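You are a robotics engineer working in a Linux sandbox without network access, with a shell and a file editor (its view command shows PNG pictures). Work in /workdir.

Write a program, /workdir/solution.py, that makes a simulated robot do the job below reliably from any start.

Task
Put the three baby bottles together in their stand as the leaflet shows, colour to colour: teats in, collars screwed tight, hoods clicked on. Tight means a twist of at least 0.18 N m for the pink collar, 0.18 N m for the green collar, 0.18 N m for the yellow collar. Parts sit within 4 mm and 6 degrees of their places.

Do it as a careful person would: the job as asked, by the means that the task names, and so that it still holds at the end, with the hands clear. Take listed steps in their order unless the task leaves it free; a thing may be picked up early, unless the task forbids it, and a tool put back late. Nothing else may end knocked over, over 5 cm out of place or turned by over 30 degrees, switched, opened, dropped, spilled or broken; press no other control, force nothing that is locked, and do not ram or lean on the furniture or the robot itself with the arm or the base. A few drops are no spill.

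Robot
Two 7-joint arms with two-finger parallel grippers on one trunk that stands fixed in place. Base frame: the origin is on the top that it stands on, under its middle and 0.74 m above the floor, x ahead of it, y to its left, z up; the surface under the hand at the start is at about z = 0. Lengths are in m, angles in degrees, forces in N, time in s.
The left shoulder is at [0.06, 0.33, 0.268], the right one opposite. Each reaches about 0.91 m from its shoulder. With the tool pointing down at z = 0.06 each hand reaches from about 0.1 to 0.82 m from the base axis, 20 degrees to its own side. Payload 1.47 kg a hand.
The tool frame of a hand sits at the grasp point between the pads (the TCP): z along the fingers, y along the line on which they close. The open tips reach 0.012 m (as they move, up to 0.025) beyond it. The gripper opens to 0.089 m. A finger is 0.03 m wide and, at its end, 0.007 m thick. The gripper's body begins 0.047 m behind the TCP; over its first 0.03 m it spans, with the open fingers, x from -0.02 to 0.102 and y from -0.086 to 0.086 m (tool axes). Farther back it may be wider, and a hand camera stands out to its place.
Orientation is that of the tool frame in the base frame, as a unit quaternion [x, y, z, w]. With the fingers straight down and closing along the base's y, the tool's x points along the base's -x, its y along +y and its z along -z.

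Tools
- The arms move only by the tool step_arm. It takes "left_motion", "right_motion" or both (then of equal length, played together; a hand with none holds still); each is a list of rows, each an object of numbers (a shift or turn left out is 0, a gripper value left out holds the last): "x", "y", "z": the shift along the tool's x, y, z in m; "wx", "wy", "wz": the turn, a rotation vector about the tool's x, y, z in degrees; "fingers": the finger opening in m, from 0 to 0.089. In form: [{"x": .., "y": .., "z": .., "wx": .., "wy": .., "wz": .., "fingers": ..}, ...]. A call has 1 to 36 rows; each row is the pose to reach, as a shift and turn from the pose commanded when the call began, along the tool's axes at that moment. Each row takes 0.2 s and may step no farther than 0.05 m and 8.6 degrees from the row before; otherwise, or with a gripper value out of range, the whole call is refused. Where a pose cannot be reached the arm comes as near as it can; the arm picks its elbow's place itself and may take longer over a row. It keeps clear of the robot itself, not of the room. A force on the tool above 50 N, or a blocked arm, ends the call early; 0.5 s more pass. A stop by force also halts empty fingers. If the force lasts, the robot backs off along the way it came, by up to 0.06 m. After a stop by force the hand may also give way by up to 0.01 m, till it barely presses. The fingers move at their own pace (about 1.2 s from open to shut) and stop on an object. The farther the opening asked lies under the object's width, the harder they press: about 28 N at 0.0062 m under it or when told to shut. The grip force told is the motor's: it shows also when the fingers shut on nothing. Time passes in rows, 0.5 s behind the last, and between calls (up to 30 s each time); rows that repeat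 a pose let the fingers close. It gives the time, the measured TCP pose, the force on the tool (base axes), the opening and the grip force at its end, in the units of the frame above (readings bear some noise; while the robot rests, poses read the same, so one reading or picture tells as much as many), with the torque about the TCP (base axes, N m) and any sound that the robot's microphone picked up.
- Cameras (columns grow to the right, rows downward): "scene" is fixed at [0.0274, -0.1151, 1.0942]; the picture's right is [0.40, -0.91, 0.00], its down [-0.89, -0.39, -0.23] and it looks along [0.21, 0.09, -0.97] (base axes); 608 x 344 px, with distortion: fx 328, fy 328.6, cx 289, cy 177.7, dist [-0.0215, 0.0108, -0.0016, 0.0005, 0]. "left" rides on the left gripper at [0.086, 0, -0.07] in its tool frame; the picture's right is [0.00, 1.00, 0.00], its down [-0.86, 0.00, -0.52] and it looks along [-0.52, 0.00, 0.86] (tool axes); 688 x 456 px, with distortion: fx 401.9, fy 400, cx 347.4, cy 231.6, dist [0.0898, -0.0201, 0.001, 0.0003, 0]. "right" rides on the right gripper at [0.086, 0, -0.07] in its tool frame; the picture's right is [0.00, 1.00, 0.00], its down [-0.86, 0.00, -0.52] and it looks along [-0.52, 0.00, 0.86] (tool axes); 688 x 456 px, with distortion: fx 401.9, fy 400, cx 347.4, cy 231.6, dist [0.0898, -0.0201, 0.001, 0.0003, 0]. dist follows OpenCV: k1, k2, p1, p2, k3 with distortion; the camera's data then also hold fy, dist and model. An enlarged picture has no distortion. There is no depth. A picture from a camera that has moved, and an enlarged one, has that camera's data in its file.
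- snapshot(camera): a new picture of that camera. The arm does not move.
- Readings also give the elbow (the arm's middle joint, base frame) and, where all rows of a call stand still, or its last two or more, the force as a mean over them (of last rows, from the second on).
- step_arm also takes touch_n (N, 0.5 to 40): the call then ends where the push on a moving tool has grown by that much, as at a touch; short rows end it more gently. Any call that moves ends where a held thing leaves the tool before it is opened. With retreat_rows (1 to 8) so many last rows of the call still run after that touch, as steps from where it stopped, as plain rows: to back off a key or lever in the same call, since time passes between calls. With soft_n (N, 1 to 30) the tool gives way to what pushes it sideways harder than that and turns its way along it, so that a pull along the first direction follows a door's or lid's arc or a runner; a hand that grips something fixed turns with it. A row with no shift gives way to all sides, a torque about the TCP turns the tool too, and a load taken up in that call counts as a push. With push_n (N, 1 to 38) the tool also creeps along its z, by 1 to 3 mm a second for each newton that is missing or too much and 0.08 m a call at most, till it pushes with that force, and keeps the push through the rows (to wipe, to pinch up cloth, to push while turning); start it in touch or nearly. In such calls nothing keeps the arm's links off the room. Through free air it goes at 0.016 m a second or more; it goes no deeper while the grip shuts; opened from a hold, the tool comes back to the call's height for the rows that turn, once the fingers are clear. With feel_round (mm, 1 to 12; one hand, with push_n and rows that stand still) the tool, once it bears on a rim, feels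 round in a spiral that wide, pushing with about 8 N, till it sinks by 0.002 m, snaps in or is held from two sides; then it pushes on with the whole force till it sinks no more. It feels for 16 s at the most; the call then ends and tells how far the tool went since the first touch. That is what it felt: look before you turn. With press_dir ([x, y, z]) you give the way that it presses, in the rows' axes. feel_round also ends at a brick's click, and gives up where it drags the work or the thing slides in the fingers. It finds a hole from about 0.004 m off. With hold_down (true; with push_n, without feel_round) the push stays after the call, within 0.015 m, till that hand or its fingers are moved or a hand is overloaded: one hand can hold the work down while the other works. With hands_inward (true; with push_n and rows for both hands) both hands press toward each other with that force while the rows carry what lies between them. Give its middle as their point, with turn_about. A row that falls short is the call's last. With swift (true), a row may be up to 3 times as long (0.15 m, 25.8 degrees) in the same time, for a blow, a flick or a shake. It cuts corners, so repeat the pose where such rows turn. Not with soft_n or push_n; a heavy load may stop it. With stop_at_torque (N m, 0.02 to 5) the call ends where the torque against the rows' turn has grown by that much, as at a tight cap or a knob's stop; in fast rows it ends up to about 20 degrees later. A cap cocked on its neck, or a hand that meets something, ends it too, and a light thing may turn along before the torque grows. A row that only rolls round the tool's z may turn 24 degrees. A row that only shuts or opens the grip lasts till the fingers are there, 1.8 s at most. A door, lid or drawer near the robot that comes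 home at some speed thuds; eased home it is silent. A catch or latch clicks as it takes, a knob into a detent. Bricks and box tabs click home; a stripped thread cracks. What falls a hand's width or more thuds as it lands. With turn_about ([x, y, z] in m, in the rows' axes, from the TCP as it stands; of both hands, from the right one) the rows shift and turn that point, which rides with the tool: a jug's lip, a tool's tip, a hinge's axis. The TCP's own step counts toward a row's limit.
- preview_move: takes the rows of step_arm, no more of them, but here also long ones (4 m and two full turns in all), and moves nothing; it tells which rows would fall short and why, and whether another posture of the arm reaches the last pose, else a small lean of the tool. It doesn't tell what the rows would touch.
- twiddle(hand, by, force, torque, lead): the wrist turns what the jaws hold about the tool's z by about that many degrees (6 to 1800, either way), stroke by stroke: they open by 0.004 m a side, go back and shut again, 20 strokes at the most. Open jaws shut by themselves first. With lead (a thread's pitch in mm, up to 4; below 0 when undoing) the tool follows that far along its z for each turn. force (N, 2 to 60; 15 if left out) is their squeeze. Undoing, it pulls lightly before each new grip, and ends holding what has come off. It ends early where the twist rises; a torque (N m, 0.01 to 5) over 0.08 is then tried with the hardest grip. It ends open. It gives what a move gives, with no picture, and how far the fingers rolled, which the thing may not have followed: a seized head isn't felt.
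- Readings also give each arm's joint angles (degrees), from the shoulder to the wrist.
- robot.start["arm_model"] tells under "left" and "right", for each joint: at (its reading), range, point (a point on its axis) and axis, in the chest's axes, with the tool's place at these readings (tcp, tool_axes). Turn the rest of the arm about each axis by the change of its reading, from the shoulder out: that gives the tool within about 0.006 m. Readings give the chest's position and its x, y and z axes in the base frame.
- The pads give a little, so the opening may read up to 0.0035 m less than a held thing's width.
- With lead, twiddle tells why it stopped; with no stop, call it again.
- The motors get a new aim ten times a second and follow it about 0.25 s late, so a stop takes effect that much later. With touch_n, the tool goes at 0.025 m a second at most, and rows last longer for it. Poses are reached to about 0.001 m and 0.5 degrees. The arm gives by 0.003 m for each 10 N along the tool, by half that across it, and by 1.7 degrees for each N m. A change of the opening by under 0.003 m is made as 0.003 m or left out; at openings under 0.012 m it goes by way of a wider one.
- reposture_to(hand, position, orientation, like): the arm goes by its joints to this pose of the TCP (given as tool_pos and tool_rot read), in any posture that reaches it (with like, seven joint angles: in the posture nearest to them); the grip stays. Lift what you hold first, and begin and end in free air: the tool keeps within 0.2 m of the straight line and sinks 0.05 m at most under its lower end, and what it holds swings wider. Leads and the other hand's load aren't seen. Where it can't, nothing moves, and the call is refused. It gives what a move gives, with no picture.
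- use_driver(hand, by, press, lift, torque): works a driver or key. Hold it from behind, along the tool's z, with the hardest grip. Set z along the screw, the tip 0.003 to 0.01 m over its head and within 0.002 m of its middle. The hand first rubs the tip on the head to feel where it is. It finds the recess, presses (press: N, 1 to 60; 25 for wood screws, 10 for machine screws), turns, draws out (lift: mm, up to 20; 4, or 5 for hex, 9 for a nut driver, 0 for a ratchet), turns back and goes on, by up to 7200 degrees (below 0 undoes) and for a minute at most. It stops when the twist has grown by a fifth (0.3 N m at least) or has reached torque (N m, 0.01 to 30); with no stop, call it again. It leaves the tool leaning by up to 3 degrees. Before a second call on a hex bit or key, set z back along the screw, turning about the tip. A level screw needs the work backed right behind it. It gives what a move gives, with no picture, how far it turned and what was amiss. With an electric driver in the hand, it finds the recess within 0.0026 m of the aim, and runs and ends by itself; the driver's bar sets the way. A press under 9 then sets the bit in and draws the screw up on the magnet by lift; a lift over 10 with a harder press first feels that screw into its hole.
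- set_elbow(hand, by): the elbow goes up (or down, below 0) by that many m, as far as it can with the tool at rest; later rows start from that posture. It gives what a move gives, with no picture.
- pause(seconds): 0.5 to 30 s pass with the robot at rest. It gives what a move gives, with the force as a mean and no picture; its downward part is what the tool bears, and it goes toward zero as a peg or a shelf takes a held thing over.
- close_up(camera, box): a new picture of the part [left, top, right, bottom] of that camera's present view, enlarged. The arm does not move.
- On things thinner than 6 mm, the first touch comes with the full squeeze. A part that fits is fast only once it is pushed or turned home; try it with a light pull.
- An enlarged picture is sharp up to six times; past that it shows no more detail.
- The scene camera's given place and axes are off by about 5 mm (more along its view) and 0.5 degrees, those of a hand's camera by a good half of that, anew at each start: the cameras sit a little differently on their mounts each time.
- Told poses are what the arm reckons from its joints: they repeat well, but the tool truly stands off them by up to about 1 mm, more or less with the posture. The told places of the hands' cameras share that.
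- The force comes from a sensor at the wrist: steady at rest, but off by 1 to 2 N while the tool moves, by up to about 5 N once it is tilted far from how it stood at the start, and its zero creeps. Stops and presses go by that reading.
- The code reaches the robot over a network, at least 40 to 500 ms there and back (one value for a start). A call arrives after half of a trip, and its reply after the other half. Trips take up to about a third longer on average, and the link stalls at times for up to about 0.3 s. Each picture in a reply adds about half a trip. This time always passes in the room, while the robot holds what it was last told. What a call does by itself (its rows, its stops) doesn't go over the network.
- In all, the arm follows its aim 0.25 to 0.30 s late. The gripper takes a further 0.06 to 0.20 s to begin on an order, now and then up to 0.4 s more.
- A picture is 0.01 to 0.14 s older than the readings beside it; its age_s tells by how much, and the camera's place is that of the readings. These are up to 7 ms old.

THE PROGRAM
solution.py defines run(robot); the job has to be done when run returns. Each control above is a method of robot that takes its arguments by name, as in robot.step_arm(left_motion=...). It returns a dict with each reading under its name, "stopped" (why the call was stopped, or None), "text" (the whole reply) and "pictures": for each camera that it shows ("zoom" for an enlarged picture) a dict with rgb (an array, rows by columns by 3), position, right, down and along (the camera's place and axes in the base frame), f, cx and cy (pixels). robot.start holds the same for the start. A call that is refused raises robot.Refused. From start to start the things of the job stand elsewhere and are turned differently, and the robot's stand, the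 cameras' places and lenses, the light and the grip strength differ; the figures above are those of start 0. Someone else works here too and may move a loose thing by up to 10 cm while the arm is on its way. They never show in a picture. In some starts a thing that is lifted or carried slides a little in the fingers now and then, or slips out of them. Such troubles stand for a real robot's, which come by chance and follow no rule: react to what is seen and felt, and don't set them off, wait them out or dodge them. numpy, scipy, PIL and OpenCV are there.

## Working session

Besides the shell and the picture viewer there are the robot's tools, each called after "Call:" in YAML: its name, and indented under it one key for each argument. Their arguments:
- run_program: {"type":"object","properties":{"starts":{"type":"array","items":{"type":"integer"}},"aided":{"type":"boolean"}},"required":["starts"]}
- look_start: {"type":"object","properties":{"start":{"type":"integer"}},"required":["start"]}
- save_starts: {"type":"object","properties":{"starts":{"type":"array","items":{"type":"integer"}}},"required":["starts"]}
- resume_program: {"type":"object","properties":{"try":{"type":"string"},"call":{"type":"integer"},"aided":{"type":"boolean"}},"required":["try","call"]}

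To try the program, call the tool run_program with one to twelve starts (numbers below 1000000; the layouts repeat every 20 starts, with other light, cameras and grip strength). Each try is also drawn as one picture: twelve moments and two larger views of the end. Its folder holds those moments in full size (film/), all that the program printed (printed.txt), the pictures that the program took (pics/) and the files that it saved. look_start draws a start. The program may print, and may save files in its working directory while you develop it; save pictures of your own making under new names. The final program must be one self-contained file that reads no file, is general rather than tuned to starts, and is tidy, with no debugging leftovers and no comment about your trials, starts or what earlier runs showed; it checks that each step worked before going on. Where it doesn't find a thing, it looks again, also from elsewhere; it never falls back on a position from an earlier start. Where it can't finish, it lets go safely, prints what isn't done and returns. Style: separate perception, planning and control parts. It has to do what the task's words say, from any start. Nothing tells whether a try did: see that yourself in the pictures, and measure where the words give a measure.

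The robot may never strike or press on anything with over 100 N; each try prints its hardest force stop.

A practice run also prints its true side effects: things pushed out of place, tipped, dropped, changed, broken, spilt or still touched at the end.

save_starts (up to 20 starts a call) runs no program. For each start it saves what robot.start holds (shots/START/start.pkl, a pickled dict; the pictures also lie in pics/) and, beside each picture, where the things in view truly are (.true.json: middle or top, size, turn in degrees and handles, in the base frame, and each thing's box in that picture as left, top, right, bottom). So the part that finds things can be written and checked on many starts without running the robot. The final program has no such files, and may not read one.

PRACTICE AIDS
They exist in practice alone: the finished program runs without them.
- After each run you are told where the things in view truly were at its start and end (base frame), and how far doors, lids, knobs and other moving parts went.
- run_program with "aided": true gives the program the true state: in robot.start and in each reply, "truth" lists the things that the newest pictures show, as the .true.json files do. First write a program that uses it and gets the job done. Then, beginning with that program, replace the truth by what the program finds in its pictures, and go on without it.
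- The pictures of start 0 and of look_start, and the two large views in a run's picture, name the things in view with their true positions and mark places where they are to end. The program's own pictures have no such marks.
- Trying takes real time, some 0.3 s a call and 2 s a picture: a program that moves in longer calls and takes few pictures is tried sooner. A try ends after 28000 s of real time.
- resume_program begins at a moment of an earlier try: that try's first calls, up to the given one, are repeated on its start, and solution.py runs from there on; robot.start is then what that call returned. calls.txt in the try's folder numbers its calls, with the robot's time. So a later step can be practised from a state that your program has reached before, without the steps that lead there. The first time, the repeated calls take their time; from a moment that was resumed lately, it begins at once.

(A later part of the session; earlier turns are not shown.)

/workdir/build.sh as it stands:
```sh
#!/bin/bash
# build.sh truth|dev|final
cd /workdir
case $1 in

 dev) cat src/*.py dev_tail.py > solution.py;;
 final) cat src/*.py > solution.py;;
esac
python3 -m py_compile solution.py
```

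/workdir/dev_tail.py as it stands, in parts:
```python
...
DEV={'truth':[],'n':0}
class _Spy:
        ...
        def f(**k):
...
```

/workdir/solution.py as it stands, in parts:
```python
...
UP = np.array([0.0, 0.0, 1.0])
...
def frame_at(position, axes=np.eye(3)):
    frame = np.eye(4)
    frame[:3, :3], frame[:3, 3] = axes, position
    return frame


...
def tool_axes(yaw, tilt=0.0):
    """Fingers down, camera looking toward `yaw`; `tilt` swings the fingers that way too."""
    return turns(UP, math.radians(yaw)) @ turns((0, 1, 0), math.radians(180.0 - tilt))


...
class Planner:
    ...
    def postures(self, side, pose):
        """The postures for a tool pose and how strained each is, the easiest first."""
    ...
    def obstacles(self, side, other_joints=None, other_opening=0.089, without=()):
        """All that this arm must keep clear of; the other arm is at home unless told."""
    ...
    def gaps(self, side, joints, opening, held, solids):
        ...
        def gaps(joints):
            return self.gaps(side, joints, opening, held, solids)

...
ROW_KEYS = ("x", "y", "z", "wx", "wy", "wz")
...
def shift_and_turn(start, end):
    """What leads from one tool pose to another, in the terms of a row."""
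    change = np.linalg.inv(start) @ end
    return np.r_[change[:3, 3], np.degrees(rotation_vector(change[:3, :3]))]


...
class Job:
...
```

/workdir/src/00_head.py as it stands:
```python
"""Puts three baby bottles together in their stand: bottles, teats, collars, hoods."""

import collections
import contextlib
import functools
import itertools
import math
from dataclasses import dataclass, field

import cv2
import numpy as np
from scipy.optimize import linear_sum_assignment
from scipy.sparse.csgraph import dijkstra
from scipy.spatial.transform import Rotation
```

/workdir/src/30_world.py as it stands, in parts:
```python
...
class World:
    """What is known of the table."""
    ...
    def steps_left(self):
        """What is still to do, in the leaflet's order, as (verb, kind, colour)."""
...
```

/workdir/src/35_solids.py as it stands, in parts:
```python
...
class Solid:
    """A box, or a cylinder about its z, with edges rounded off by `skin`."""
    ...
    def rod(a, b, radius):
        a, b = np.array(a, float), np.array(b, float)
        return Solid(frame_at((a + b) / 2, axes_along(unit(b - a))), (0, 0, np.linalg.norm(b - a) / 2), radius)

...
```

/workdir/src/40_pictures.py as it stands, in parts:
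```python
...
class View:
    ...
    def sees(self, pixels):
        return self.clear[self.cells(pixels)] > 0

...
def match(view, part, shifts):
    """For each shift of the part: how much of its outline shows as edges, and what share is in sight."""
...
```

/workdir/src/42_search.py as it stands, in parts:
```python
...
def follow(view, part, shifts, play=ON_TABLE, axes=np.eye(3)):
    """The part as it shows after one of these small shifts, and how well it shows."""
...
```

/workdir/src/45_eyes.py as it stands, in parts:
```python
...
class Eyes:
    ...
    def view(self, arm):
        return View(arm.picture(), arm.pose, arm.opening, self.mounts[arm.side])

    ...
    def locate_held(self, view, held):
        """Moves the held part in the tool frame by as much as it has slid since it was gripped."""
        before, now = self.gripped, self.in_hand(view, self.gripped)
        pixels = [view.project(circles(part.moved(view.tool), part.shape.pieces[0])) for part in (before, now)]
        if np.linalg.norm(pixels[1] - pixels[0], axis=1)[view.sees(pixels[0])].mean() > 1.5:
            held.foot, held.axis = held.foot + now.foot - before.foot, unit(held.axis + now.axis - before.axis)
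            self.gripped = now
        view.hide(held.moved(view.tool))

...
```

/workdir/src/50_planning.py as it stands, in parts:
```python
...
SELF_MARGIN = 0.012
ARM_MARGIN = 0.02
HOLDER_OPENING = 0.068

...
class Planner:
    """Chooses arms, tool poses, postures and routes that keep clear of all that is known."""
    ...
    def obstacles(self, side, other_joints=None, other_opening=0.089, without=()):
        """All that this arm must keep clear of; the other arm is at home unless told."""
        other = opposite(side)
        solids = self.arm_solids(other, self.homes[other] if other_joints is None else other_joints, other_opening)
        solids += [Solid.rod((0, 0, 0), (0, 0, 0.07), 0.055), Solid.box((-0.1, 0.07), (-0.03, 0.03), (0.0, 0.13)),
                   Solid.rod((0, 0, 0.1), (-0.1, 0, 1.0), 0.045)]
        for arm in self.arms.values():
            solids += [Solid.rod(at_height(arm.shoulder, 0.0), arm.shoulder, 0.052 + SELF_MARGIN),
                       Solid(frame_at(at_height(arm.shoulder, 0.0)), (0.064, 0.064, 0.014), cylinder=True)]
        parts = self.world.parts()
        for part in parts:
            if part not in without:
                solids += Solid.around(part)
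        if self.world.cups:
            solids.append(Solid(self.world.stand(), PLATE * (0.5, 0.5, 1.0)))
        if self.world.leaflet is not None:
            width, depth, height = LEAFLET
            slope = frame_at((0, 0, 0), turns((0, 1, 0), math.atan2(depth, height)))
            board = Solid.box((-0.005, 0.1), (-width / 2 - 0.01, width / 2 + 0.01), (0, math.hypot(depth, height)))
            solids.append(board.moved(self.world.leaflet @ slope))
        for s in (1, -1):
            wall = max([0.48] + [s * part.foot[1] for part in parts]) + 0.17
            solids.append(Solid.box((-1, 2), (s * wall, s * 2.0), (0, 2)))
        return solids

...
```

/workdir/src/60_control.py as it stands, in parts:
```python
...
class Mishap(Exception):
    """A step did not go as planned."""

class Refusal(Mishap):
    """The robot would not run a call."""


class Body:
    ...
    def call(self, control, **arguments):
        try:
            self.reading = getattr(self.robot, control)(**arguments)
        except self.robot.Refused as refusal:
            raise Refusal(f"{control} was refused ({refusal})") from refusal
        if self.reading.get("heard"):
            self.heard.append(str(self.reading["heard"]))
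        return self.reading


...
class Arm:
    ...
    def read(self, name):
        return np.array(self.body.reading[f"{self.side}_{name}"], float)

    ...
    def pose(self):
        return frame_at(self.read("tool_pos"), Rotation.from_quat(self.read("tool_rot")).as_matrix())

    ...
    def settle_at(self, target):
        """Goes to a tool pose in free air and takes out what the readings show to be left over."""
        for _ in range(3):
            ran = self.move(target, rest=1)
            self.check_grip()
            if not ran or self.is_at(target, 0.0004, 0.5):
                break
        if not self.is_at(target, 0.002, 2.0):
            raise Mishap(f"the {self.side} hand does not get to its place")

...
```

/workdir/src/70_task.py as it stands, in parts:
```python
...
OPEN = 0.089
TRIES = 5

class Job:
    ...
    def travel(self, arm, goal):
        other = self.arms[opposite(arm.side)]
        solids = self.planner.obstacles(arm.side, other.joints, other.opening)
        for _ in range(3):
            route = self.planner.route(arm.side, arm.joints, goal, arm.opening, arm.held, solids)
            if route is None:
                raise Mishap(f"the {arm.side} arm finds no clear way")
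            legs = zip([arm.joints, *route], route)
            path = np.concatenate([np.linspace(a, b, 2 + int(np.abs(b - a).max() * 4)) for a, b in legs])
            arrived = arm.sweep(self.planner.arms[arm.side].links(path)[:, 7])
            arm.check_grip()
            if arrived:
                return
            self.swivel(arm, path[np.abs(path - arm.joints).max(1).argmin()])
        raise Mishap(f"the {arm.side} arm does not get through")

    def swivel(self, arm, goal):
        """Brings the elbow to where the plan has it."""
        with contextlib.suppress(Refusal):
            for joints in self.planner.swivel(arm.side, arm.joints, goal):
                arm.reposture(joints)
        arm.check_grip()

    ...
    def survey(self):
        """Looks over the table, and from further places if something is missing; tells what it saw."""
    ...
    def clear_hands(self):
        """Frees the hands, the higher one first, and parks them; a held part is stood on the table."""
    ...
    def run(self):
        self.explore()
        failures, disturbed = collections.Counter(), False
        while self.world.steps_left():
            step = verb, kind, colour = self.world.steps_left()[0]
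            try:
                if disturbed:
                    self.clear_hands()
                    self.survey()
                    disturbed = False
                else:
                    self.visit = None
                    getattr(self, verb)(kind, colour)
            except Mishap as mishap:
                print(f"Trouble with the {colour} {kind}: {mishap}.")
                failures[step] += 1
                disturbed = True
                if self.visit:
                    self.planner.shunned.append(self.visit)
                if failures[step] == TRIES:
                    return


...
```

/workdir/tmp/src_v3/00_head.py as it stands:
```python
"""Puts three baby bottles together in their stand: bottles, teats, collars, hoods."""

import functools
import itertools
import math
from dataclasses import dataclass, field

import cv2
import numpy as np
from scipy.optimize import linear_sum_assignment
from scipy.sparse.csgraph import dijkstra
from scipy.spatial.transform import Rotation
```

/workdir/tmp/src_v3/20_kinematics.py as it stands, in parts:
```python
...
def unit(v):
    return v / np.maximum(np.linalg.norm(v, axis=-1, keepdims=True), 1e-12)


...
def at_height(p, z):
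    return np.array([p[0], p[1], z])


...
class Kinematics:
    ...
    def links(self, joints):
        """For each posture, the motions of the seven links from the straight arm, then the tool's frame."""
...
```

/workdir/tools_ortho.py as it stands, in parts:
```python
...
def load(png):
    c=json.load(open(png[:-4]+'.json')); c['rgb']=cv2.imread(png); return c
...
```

Call:
run_program:
  starts: [12,13]
  aided: true

```text
start 12: the program ran to its end; ended at 930 s after 607 calls; force stops 0; side effects: none; picture: runs/032_start12/film.png
truly, at the start (base frame, m): bottle stand middle [0.409, 0.18, 0.02], turned 8.0 degrees; pink baby bottle middle [0.565, 0.296, 0.056], turned 100.0 degrees; teat middle [0.335, 0.307, 0.019], turned 100.0 degrees; green baby bottle middle [0.221, 0.404, 0.056], turned -41.0 degrees; teat middle [0.418, 0.297, 0.019], turned -42.0 degrees; yellow baby bottle middle [0.322, 0.555, 0.056], turned 173.0 degrees; teat middle [0.336, 0.384, 0.019], turned 100.0 degrees; pink collar middle [0.138, 0.159, 0.009], turned -33.0 degrees; pink hood middle [0.296, 0.035, 0.023], turned 109.0 degrees; green collar middle [0.16, -0.032, 0.009], turned 63.0 degrees; green hood middle [0.495, -0.159, 0.023], turned -143.0 degrees; yellow collar middle [0.273, -0.163, 0.009], turned -109.0 degrees; yellow hood middle [0.424, 0.039, 0.023], turned 151.0 degrees; leaflet middle [0.67, -0.017, 0.133], turned -92.0 degrees; bud vase middle [0.76, 0.64, 0.075], turned -90.0 degrees
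truly, at the end (base frame, m): bottle stand middle [0.41, 0.18, 0.02], turned 9.0 degrees; pink baby bottle middle [0.321, 0.166, 0.064], turned 70.0 degrees; green baby bottle middle [0.41, 0.179, 0.064], turned -100.0 degrees; teat middle [0.41, 0.179, 0.135], turned -61.0 degrees; yellow baby bottle middle [0.498, 0.193, 0.064], turned 113.0 degrees; teat middle [0.499, 0.193, 0.135], turned 99.0 degrees; pink collar middle [0.321, 0.166, 0.117], turned 130.0 degrees; pink hood middle [0.321, 0.166, 0.141], turned 129.0 degrees; green collar middle [0.41, 0.179, 0.117], turned -122.0 degrees; green hood middle [0.41, 0.179, 0.141], turned -102.0 degrees; yellow collar middle [0.498, 0.193, 0.117], turned 67.0 degrees; yellow hood middle [0.498, 0.193, 0.141], turned -119.0 degrees
Trouble with the pink collar: the right hand does not get to its place.
The pink collar is tight: 0.37 N m after 578 degrees.
The green collar is tight: 0.36 N m after 582 degrees.
The yellow collar is tight: 0.42 N m after 575 degrees.
All three bottles are put together.

start 13: the program ran to its end; ended at 1017 s after 596 calls; force stops 0; side effects: none; picture: runs/032_start13/film.png
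truly, at the start (base frame, m): bottle stand middle [0.474, -0.312, 0.02], turned 85.0 degrees; pink baby bottle middle [0.329, 0.044, 0.056], turned -107.0 degrees; teat middle [0.297, 0.514, 0.019], turned 159.0 degrees; green baby bottle middle [0.358, 0.239, 0.056], turned -113.0 degrees; teat middle [0.454, -0.085, 0.019], turned 123.0 degrees; yellow baby bottle middle [0.22, 0.123, 0.056], turned -142.0 degrees; teat middle [0.43, 0.041, 0.019], turned 35.0 degrees; pink collar middle [0.258, -0.048, 0.009], turned -80.0 degrees; pink hood middle [0.386, -0.033, 0.023], turned -178.0 degrees; green hood middle [0.51, 0.037, 0.023], turned -68.0 degrees; yellow collar middle [0.179, -0.032, 0.009], turned 63.0 degrees; yellow hood middle [0.206, -0.282, 0.023], turned -49.0 degrees; leaflet middle [0.692, 0.007, 0.133], turned -87.0 degrees
truly, at the end (base frame, m): bottle stand middle [0.476, -0.311, 0.02], turned 84.0 degrees; pink baby bottle middle [0.467, -0.4, 0.064], turned -179.0 degrees; teat middle [0.485, -0.221, 0.135], turned 116.0 degrees; green baby bottle middle [0.476, -0.311, 0.064], turned -135.0 degrees; teat middle [0.467, -0.4, 0.135], turned 101.0 degrees; yellow baby bottle middle [0.486, -0.221, 0.064], turned -174.0 degrees; teat middle [0.476, -0.311, 0.135], turned 13.0 degrees; pink collar middle [0.467, -0.4, 0.117], turned -61.0 degrees; pink hood middle [0.467, -0.4, 0.141], turned 142.0 degrees; green collar middle [0.476, -0.311, 0.117], turned 28.0 degrees; green hood middle [0.476, -0.311, 0.141], turned -71.0 degrees; yellow collar middle [0.486, -0.221, 0.117], turned -175.0 degrees; yellow hood middle [0.486, -0.221, 0.141], turned 12.0 degrees
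The pink collar is tight: 0.43 N m after 591 degrees.
The green collar is tight: 0.46 N m after 620 degrees.
The yellow collar is tight: 0.55 N m after 795 degrees.
All three bottles are put together.
```

```bash
cd /workdir; cat > t_tr.py <<'EOF'
import sys,re,os,glob,numpy as np,collections
for d in sorted(sum([glob.glob(f'runs/{a}*') for a in sys.argv[1:]],[]),key=lambda x:int(x.split('start')[1])):
    L=open(d+'/trace.txt').read().split('\n'); S=collections.defaultdict(list); out=[]
    for i,l in enumerate(L):
        m=re.match(r'\s+EYE (\w+) (.*?) (True|False|None|[\d.e-]+) .*score ([\d.]+)',l)
        if m:
            S[m[1],m[2].split()[-1]].append(float(m[4]))
            if m[1]=='locate_held' and 'slid [0. 0. 0.]' not in l or m[1]=='locate_top' and (m[3]=='None' or float(m[3])>.0025) or m[1]=='locate' and (m[3]=='False' or float(l.split('moved ')[1].split()[0])>3.5): out.append(f'{i}:'+l[6:150])
        if 'MISHAP' in l or 'MOVED' in l or 'REFUSED' in l or 'thud' in l or 'crack' in l: out.append(f'{i}:'+l[:200])
    hops=sum('insert/shift' in l for l in L)//2; sw=sum('reposture' in l for l in L)
    print(d,'hops',hops,'swivel',sw,'min',' '.join(f'{k[0][7:8]}{k[1][:2]}{min(v):.2f}' for k,v in sorted(S.items())))
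    for o in out: print('     ',o)
EOF
python3 t_tr.py 032; grep -n -B8 MISHAP runs/032_start12/trace.txt | cut -c1-200; grep -n "tighten" runs/032_start13/trace.txt | tail -62 | cut -c1-130 | awk '{print $1,$2,$4,$5,$6,$7,$9,$10,$11,$13,$15}' | sed 's/fasten//; s/screw//; s/tighten//' | column -c 200
```

```text
runs/032_start12 hops 1 swivel 28 min bo0.81 co0.88 ho0.90 te0.91 hbo0.73 hco0.85 hho0.86 hte0.42 tbo0.66 tco0.77 tcu0.86 tho0.77 tte0.81
      79: locate_held pink bottle None slid [-0.1  0.1  0.2] ax [-0.011  0.006 -1.   ] score 0.83  err [ 0.3 -0.9] z 0.0960/0.096 tilt 0
      259:   MISHAP ('the right hand does not get to its place',)
      315: locate_held pink collar None slid [0.1 0.6 0.1] ax [-0.214 -0.    -0.977] score 0.87  err [-0.1 -0.7] z 0.2029/0.203 tilt 0
      688: locate_held green hood None slid [-0.2  0.4 -0.3] ax [ 0.02  -0.005 -1.   ] score 0.90  err [ 0.1 -0.6] z 0.2093/0.209 tilt 0
      725: locate_held yellow hood None slid [-0.4  0.4 -0.6] ax [ 0.029  0.008 -1.   ] score 0.86  err [-0.4 -1.6] z 0.2106/0.210 tilt 0
runs/032_start13 hops 0 swivel 21 min bo0.77 co0.88 ho0.83 te0.90 hbo0.76 hco0.84 hho0.77 hte0.47 tbo0.73 tco0.75 tcu0.86 tho0.78 tte0.77
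      80: locate_held pink bottle None slid [-0.2 -0.6  1. ] ax [-0.009 -0.001 -1.   ] score 0.76  err [0.8 0.2] z 0.0962/0.097 tilt 0
      275: locate_held pink collar None slid [-0.1 -0.5  0. ] ax [-0.001  0.007 -1.   ] score 0.84  err [ 0.9 -1.6] z 0.2015/0.202 tilt 0
      376: locate_held green collar None slid [0.  0.5 0.1] ax [-0.204 -0.005 -0.979] score 0.90  err [ 1.4 -0.9] z 0.2018/0.202 tilt 0
      499: locate_held yellow collar None slid [-0.3 -0.4 -0.2] ax [ 0.003 -0.006 -1.   ] score 0.95  err [0.5 0.4] z 0.2036/0.204 tilt 0
      623: locate_held pink hood None slid [0.3 0.1 0.3] ax [ 0.012  0.001 -1.   ] score 0.83  err [ 0.7 -1. ] z 0.2098/0.210 tilt 0
      624: locate_top pink collar 0.0030330257539084985  score 0.77  err [ 1.4 -0.4] z 0.1085/0.109 tilt 0
      664: locate_held green hood None slid [ 0.1  0.2 -0.3] ax [ 0.022  0.001 -1.   ] score 0.90  err [ 0.5 -0.1] z 0.2108/0.210 tilt 1
252-182 fit/pick/fingers r [0.3194, -0.4793, 0.3817] y150 F [-0.15, -0.39, -0.35] T 0.0 o 0.0648 0.0    
253-183 go_above/_tr/travel/sweep r [0.1403, 0.1584, 0.1156] y-160 F [-0.3, -0.7, -0.5] T -0.01 o 0.0648 0.0    
254-   TRAVEL [ 18. -42. -29. 121. -19.  96.  23.] goal [ 81.  13.  -0. 121.  -0.  46.  61.] got [ 64.  14.  18. 121.  -6.  46.  65.] elbow off 0.019
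255-184 fit/pick/come_down_to/view/picture snapshot
256-   EYE locate pink collar True moved 0.5 score 0.88  err [ 0.2 -0.4] z -0.0000/0.000 tilt 0
257-185 pick/come_down_to/settle_at/move r [0.1404, 0.1578, 0.112] y-160 F [-0.1, -0.6, -0.1] T -0.01 o 0.0648 0.1    ['right hand out of reach, approached as far as the arm can']
258-186 pick/come_down_to/settle_at/move r [0.1404, 0.1579, 0.1123] y-160 F [-0.1, -0.5, 0.0] T -0.01 o 0.0648 0.1    ['right hand out of reach, approached as far as the arm can']
259-187 pick/come_down_to/settle_at/move r [0.1404, 0.1579, 0.1122] y-160 F [-0.2, -0.5, -0.1] T 0.0 o 0.0648 0.0    ['right hand out of reach, approached as far as the arm can']
260:   MISHAP ('the right hand does not get to its place',)bash: column: command not found
```

```bash
cd /workdir; cat exp_why.py; cat mk.sh; sed -n 180,190p runs/032_start12/calls.txt | cut -c1-150; grep -n "tighten" runs/032_start13/trace.txt | tail -62 | awk '{printf "%s:%s z%s %s F%s T%s o%s| ", $1,substr($2,length($2)-12),$6,$7,$11,$13,$15}' | cut -c1-3800
```

```text
def run(robot):
    spy=_Spy(robot); spy.h='left'; DEV['spy']=spy
    job=Job(spy); P=job.planner
    def preview(arm,poses,tag):
        rows=[]
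        for p in poses:
            c=np.linalg.inv(arm.aim)@p
            rows.append(dict(zip(ROW_KEYS,np.r_[c[:3,3],np.degrees(rotation_vector(c[:3,:3]))].tolist())))
        print(tag,robot.preview_move(**{arm.side+'_motion':rows})['text'][:230])
    arm=job.arms[SIDE]; K=P.arms[SIDE]
    print(arm.joints, job.arms[opposite(SIDE)].joints)
    for goal in GOALS:
        poses=list(K.links(np.linspace(arm.joints,goal,31)[1:])[:,7]); p=poses[-1]
        preview(arm,poses+[frame_at(-.09*UP)@p],str(goal)+str(p[:3,3].round(3))+str(round(yaw_of(p[:3,:3]))))
    for x,y in PROBES:
      for yaw in YAWS:
        f=P.postures(SIDE,frame_at((x,y,.17),tool_axes(yaw)))[0]
        if len(f):
            poses=list(K.links(np.linspace(arm.joints,f[0],31)[1:])[:,7]); p=poses[-1]
            preview(arm,poses+[frame_at(-.09*UP)@p],f'{x} {y} {yaw} {f[0].round()} gap {P.gaps(SIDE,f[0],.066,None,job.obstacles(arm))[0]:.3f}')
#!/bin/bash
cat /workdir/src/00_head.py /workdir/src/20_kinematics.py /workdir/devlib.py - > /workdir/solution.py
180 264.6 s snapshot
181 268.1 s step_arm
182 269.4 s step_arm
183 274.3 s step_arm
184 274.4 s snapshot
185 275.3 s step_arm
186 276.1 s step_arm
187 276.9 s step_arm
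188 277.7 s step_arm
189 279.1 s step_arm
190 280.2 s step_arm
464:367:urn/roll/move z0.1334] y-132 F0.6] T0.39 o0.0508| 465:368:/tighten/rest z0.1334] y-132 F0.25] T0.17 o0.0508| 466:369:urn/roll/move z0.1333] y-133 F-0.2] T0.53 o0.0508| 467:370:/tighten/rest z0.1334] y-133 F0.01] T0.46 o0.0508| 468:371:/tighten/rest z0.1333] y-133 F0.01] T0.47 o0.0508| 469:372:/tighten/rest z0.1333] y-133 F0.03] T0.4 o0.0508| 531:420:egrip/fingers z0.1331] y-170 F1.11] T0.0 o0.0508| 532:421:wn/shift/move z0.1331] y-170 F2.5] T0.0 o0.0508| 534:423:egrip/fingers z0.1324] y90 F0.02] T0.0 o0.0596| 535:424:n/regrip/move z0.1312] y-170 F0.1] T-0.01 o0.0596| 536:425:egrip/fingers z0.1317] y-171 F0.19] T0.02 o0.05| 537:426:wn/shift/move z0.1317] y-171 F2.1] T0.02 o0.05| 539:428:egrip/fingers z0.1306] y90 F-0.11] T-0.01 o0.0596| 540:429:n/regrip/move z0.1317] y-170 F-0.1] T-0.01 o0.0596| 541:430:egrip/fingers z0.1327] y-171 F1.33] T0.03 o0.0504| 542:431:wn/shift/move z0.1327] y-171 F1.8] T0.01 o0.0504| 544:433:egrip/fingers z0.1318] y90 F0.1] T-0.01 o0.0605| 545:434:n/regrip/move z0.1316] y-170 F0.0] T-0.01 o0.0605| 546:435:egrip/fingers z0.1328] y-171 F1.27] T-0.01 o0.0508| 547:436:wn/shift/move z0.1328] y-171 F3.7] T0.01 o0.0508| 549:438:egrip/fingers z0.1321] y90 F0.16] T-0.01 o0.0601| 550:439:n/regrip/move z0.1304] y-170 F0.1] T-0.02 o0.0601| 551:440:egrip/fingers z0.1319] y-170 F1.44] T-0.01 o0.0508| 552:441:wn/shift/move z0.1319] y-170 F3.3] T0.02 o0.0508| 554:443:egrip/fingers z0.1313] y90 F-0.03] T-0.01 o0.0596| 555:444:n/regrip/move z0.1302] y-170 F-0.2] T-0.03 o0.0601| 556:445:egrip/fingers z0.1319] y-170 F2.12] T0.04 o0.0508| 557:446:wn/shift/move z0.1319] y-170 F2.2] T0.01 o0.0508| 559:448:egrip/fingers z0.1314] y90 F-0.13] T-0.01 o0.0596| 560:449:n/regrip/move z0.1299] y-170 F0.2]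 T-0.04 o0.0601| 561:450:egrip/fingers z0.1319] y-171 F1.95] T-0.01 o0.0491| 562:451:wn/shift/move z0.1319] y-171 F3.2] T-0.02 o0.0491| 564:453:egrip/fingers z0.1311] y90 F-0.09] T-0.01 o0.0596| 565:454:n/regrip/move z0.1302] y-170 F-0.2] T-0.03 o0.0601| 566:455:egrip/fingers z0.1321] y-170 F2.06] T0.03 o0.0491| 567:456:wn/shift/move z0.1321] y-170 F2.3] T0.04 o0.0491| 569:458:urn/roll/move z0.1313] y110 F-0.2] T0.09 o0.0491| 570:459:urn/roll/move z0.1313] y109 F0.1] T-0.01 o0.0491| 571:460:urn/roll/move z0.1314] y108 F-0.1] T0.09 o0.0491| 572:461:urn/roll/move z0.1314] y107 F-0.5] T0.04 o0.0491| 573:462:urn/roll/move z0.1314] y106 F0.2] T-0.01 o0.0491| 574:463:urn/roll/move z0.1313] y105 F0.2] T0.06 o0.0491| 575:464:urn/roll/move z0.1312] y103 F-0.4] T0.17 o0.0491| 576:465:urn/roll/move z0.1313] y102 F-0.2] T0.05 o0.0491| 577:466:urn/roll/move z0.1313] y101 F0.1] T-0.06 o0.0491| 578:467:urn/roll/move z0.1313] y100 F-0.8] T0.01 o0.0491| 579:468:urn/roll/move z0.1312] y99 F-0.4] T0.09 o0.0491| 580:469:urn/roll/move z0.1313] y99 F0.1] T0.02 o0.0491| 581:470:urn/roll/move z0.1313] y98 F-0.5] T0.08 o0.0491| 582:471:urn/roll/move z0.1313] y96 F-0.7] T0.08 o0.0491| 583:472:egrip/fingers z0.1311] y96 F-0.25] T0.0 o0.0596| 584:473:n/regrip/move z0.1331] y-170 F-0.2] T-0.01 o0.0596| 585:474:egrip/fingers z0.1339] y-170 F0.63] T-0.01 o0.0496| 586:475:wn/shift/move z0.1339] y-170 F1.2] T-0.07 o0.0496| 588:477:urn/roll/move z0.1338] y-174 F0.9] T0.06 o0.0491| 589:478:urn/roll/move z0.1338] y-174 F0.3] T0.04 o0.0491| 590:479:urn/roll/move z0.1336] y-175 F0.3] T0.51 o0.0491| 591:480:/tighten/rest z0.1336] y-175 F0.33] T0.11 o0.0491| 592:481:urn/roll/move z0.1336] y-176 F0.4] T0.54 o0.0491| 593:482:/tighten/rest z0.1336] y-176 F0.24] T0.56 o0.0491| 594:483:/tighten/rest z0.1336] y-176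 F0.11] T0.6 o0.0491| 595:484:/tighten/rest z0.1335] y-176 F0.11] T0.51 o0.0491| 
```

```bash
cd /workdir; cat > exp_why.py <<'EOF'

def run(robot):
    spy=_Spy(robot); spy.h='left'; DEV['spy']=spy
    job=Job(spy); P=job.planner
    arm=job.arms['right']; K=P.arms['right']; o=job.arms['left']
    print(arm.joints,o.joints)
    def preview(poses,tag):
        rows=[dict(zip(ROW_KEYS,shift_and_turn(arm.pose,p).tolist())) for p in poses]
        print(tag,robot.preview_move(right_motion=rows)['text'][:200])
    preview([frame_at(-.03*UP)@arm.pose],'down')
    S=P.obstacles('right',o.joints,o.opening)
    for x,y in ((.14,.158),(.14,.13),(.14,.1),(.17,.158),(.2,.2),(.23,.25),(.26,.33),(.1,.1)):
      for yaw,tilt in ((-160,-12),(-160,0),(-90,0),(-90,-24),(90,0),(180,0)):
        a=frame_at((x,y,.20),tool_axes(yaw,tilt)); b=frame_at((x,y,.025),tool_axes(yaw,tilt)); f=P.postures('right',b)[0]
        if not len(f): continue
        up=frame_at(.1*UP)@arm.pose; q=f[0]
        g=[P.gaps('right',q,.065,None,[s])[0] for s in S]
        rows=[dict(zip(ROW_KEYS,shift_and_turn(arm.pose,p).tolist())) for p in (up,a,b)]
        t=robot.preview_move(right_motion=rows)['text']
        print(x,y,yaw,tilt,'gap %.3f'%min(g),np.argmin(g),'OK' if 'every row' in t else t[:110])
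EOF
cat src/*.py dev_tail.py exp_why.py > solution.py
```

```text
(no output)
```

Call:
resume_program:
  try: "032_start12"
  call: 184
  aided: true

```text
start 12: the program ran to its end; ended at 278 s after 49 calls; force stops 0; side effects: none; picture: runs/033_start12/film.png
truly, at the start (base frame, m): bottle stand middle [0.409, 0.18, 0.02], turned 8.0 degrees; pink baby bottle middle [0.565, 0.296, 0.056], turned 100.0 degrees; teat middle [0.335, 0.307, 0.019], turned 100.0 degrees; green baby bottle middle [0.221, 0.404, 0.056], turned -41.0 degrees; teat middle [0.418, 0.297, 0.019], turned -42.0 degrees; yellow baby bottle middle [0.322, 0.555, 0.056], turned 173.0 degrees; teat middle [0.336, 0.384, 0.019], turned 100.0 degrees; pink collar middle [0.138, 0.159, 0.009], turned -33.0 degrees; pink hood middle [0.296, 0.035, 0.023], turned 109.0 degrees; green collar middle [0.16, -0.032, 0.009], turned 63.0 degrees; green hood middle [0.495, -0.159, 0.023], turned -143.0 degrees; yellow collar middle [0.273, -0.163, 0.009], turned -109.0 degrees; yellow hood middle [0.424, 0.039, 0.023], turned 151.0 degrees; leaflet middle [0.67, -0.017, 0.133], turned -92.0 degrees; bud vase middle [0.76, 0.64, 0.075], turned -90.0 degrees
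truly, at the end (base frame, m): bottle stand middle [0.409, 0.18, 0.02], turned 8.0 degrees; pink baby bottle middle [0.321, 0.166, 0.064], turned 70.0 degrees; teat middle [0.321, 0.166, 0.135], turned 71.0 degrees; green baby bottle middle [0.41, 0.18, 0.064], turned -100.0 degrees; teat middle [0.411, 0.179, 0.135], turned -61.0 degrees; yellow baby bottle middle [0.498, 0.193, 0.064], turned 113.0 degrees; teat middle [0.498, 0.192, 0.135], turned 100.0 degrees; pink collar middle [0.138, 0.159, 0.009], turned -33.0 degrees; pink hood middle [0.296, 0.035, 0.023], turned 109.0 degrees; green collar middle [0.16, -0.032, 0.009], turned 63.0 degrees; green hood middle [0.495, -0.159, 0.023], turned -143.0 degrees; yellow collar middle [0.273, -0.163, 0.009], turned -109.0 degrees; yellow hood middle [0.424, 0.039, 0.023], turned 151.0 degrees
 -0.003 0 right hand would fall short: row 1, 2, 3 (row 1: the arm would meet the other arm; short by 0.058 m and 0.0 de
0.23 0.25 -160 0 gap 0.007 0 right hand would fall short: row 1, 2 (row 1: the arm would meet the other arm; short by 0.058 m and 0.0 degre
0.23 0.25 -90 0 gap 0.007 0 right hand would fall short: row 1, 2, 3 (row 1: the arm would meet the other arm; short by 0.058 m and 0.0 de
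0.23 0.25 -90 -24 gap 0.016 0 right hand would fall short: row 1, 2, 3 (row 1: the arm would meet the other arm; short by 0.058 m and 0.0 de
0.23 0.25 90 0 gap 0.004 0 right hand would fall short: row 1, 2, 3 (row 1: the arm would meet the other arm; short by 0.058 m and 0.0 de
0.23 0.25 180 0 gap 0.007 0 right hand would fall short: row 1, 2 (row 1: the arm would meet the other arm; short by 0.058 m and 0.0 degre
0.26 0.33 -160 -12 gap -0.025 0 right hand would fall short: row 1, 2, 3 (row 1: the arm would meet the other arm; short by 0.058 m and 0.0 de
0.26 0.33 -160 0 gap -0.002 0 right hand would fall short: row 1, 2, 3 (row 1: the arm would meet the other arm; short by 0.058 m and 0.0 de
0.26 0.33 -90 0 gap -0.002 0 right hand would fall short: row 1, 2, 3 (row 1: the arm would meet the other arm; short by 0.058 m and 0.0 de
0.26 0.33 -90 -24 gap 0.016 0 right hand would fall short: row 1, 2, 3 (row 1: the arm would meet the other arm; short by 0.058 m and 0.0 de
0.26 0.33 90 0 gap -0.002 0 right hand would fall short: row 1, 2, 3 (row 1: the arm would meet the other arm; short by 0.058 m and 0.0 de
0.26 0.33 180 0 gap -0.002 0 right hand would fall short: row 1, 2, 3 (row 1: the arm would meet the other arm; short by 0.058 m and 0.0 de
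0.1 0.1 -160 -12 gap -0.035 21 right hand would fall short: row 1, 2 (row 1: the arm would meet the other arm; short by 0.058 m and 0.0 degre
0.1 0.1 -160 0 gap -0.020 21 right hand would fall short: row 1, 2 (row 1: the arm would meet the other arm; short by 0.058 m and 0.0 degre
0.1 0.1 -90 0 gap -0.020 21 right hand would fall short: row 1, 2, 3 (row 1: the arm would meet the other arm; short by 0.058 m and 0.0 de
0.1 0.1 -90 -24 gap -0.010 20 right hand would fall short: row 1, 2 (row 1: the arm would meet the other arm; short by 0.058 m and 0.0 degre
0.1 0.1 90 0 gap 0.008 21 right hand would fall short: row 1, 2 (row 1: the arm would meet the other arm; short by 0.058 m and 0.0 degre
0.1 0.1 180 0 gap -0.020 21 right hand would fall short: row 1, 2 (row 1: the arm would meet the other arm; short by 0.058 m and 0.0 degre
```

```bash
cd /workdir; head -8 runs/033_start12/printed.txt | cut -c1-250; cat > t_d.py <<'EOF'
import pickle
exec(''.join(open(f).read() for f in sorted(__import__('glob').glob('src/*.py'))))
st=pickle.load(open('shots/0/start.pkl','rb')); W=World(); P=Planner(st,W)
np.set_printoptions(precision=3,suppress=True,linewidth=200)
q=np.array([64,14,18,121,-6,46,65.]); K=P.arms['right']; S=P.obstacles('right')
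for dz in(-.004,0,.042):
    p,a=K.pose(q); j=K.follow(q,p+dz*UP,a); F=K.links(j)[0]
    print(dz,np.array([P.gaps('right',j,.065,None,[s])[0] for s in S])[[0,1,19,20,21,22,23]],'wrist',(F[4]@np.r_[K.wrist,1])[:3],'j7',(F[5]@np.r_[K.points[6],1])[:3],'tcp',p)
print(P.homes, P.arms['left'].links(P.homes['left'])[0,2]@np.r_[P.arms['left'].points[2],1], P.arms['left'].shoulder)
EOF
python3 t_d.py
```

```text
[ 63.7  13.5  17.7 120.6  -5.8  46.6  65.1] [-16.9 -33.6  -8.7 121.8  -4.8  91.7   5.7]
down right hand would fall short: row 1 (row 1: the arm would meet the other arm; short by 0.025 m and 0.0 degrees; another posture of the arm reaches the last pose)
0.14 0.158 -160 -12 gap 0.009 21 right hand would fall short: row 1, 2, 3 (row 1: the arm would meet the other arm; short by 0.058 m and 0.0 de
0.14 0.158 -160 0 gap 0.020 0 right hand would fall short: row 1, 2 (row 1: the arm would meet the other arm; short by 0.058 m and 0.0 degre
0.14 0.158 -90 0 gap 0.020 0 right hand would fall short: row 1, 2, 3 (row 1: the arm would meet the other arm; short by 0.058 m and 0.0 de
0.14 0.158 -90 -24 gap -0.001 21 right hand would fall short: row 1, 2, 3 (row 1: the arm would meet the other arm; short by 0.058 m and 0.0 de
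0.14 0.158 90 0 gap 0.016 21 right hand would fall short: row 1, 2, 3 (row 1: the arm would meet the other arm; short by 0.058 m and 0.0 de
0.14 0.158 180 0 gap 0.020 0 right hand would fall short: row 1, 2 (row 1: the arm would meet the other arm; short by 0.058 m and 0.0 degre
-0.004 [0.014 0.052 0.06  0.06  0.047 0.045 0.06 ] wrist [0.129 0.082 0.353] j7 [0.134 0.158 0.256] tcp [0.134 0.157 0.11 ]
0 [0.014 0.051 0.06  0.06  0.048 0.045 0.06 ] wrist [0.129 0.082 0.357] j7 [0.134 0.158 0.26 ] tcp [0.134 0.157 0.11 ]
0.042 [-0.01   0.037  0.06   0.06   0.051  0.045  0.06 ] wrist [0.127 0.082 0.399] j7 [0.134 0.158 0.302] tcp [0.134 0.157 0.11 ]
{'left': array([-29.984, -33.258,  -0.015, 121.998,  -0.008,  91.251,   0.   ]), 'right': array([-30.013, -33.265,   0.009, 122.003,   0.008,  91.254,   0.   ])} [-0.079  0.25   0.513  1.   ] [0.06  0.33  0.268]
```

```bash
cd /workdir; python3 - <<'EOF'
s=open('src/60_control.py').read()
s=s.replace('''class Refusal(Mishap):
    """The robot would not run a call."""
''','''class Blocked(Mishap):
    """An arm did not get where it should; nothing on the table has changed."""
''').replace("raise Refusal(","raise Blocked(").replace('raise Mishap(f"the {self.side} hand does not get','raise Blocked(f"the {self.side} hand does not get')
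open('src/60_control.py','w').write(s)
s=open('src/70_task.py').read()
s=s.replace("suppress(Refusal)","suppress(Blocked)").replace('raise Mishap(f"the {arm.side} arm','raise Blocked(f"the {arm.side} arm')
a=s.index("        failures, disturbed =");b=s.index("\n\ndef run(robot)")
s=s[:a]+'''        failures, troubled, in_doubt = collections.Counter(), False, False
        while self.world.steps_left():
            step = verb, kind, colour = self.world.steps_left()[0]
            try:
                self.visit = None
                if troubled:
                    self.clear_hands()
                if in_doubt:
                    self.survey()
                troubled = in_doubt = False
                if step == self.world.steps_left()[0]:
                    getattr(self, verb)(kind, colour)
            except Mishap as mishap:
                print(f"Trouble with the {colour} {kind}: {mishap}.")
                failures[step] += 1
                if failures[step] == TRIES:
                    return
                troubled, in_doubt = True, in_doubt or not isinstance(mishap, Blocked)
                if self.visit and isinstance(mishap, Blocked):
                    self.planner.shunned.append(self.visit)
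'''+s[b:]
s=s.replace("TRIES = 5","TRIES = 7")
open('src/70_task.py','w').write(s)
s=open('src/50_planning.py').read()
s=s.replace("ARM_MARGIN = 0.02\n","ARM_MARGIN = 0.02\n").replace('''        for arm in self.arms.values():
            solids += [Solid.rod(at_height(arm.shoulder, 0.0), arm.shoulder, 0.052 + SELF_MARGIN),''','''        for arm, margin in ((self.arms[side], SELF_MARGIN), (self.arms[other], 0.06)):
            solids += [Solid.rod(at_height(arm.shoulder, 0.0), arm.shoulder, 0.052 + margin),''')
open('src/50_planning.py','w').write(s)
s=open('src/45_eyes.py').read()
s=s.replace('''        if np.linalg.norm(pixels[1] - pixels[0], axis=1)[view.sees(pixels[0])].mean() > 1.5:
            held.foot, held.axis = held.foot + now.foot - before.foot, unit(held.axis + now.axis - before.axis)
            self.gripped = now
''','''        if np.abs(pixels[1] - pixels[0])[view.sees(pixels[0]), 1].mean() > 1.8:
            held.foot = held.foot + now.foot - before.foot
            held.axis = unit(held.axis + (now.axis - before.axis) * (1, 0, 1))
            self.gripped = now
        held.foot[1] = now.foot[1]
''')
open('src/45_eyes.py','w').write(s)
s=open('t_tr.py').read()
s=s.replace("'slid [0. 0. 0.]' not in l","abs(np.array(l.split('slid [')[1].split(']')[0].split(),float)[[0,2]]).max()>.7")
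open('t_tr.py','w').write(s)
EOF
./build.sh dev
```

```text
(no output)
```

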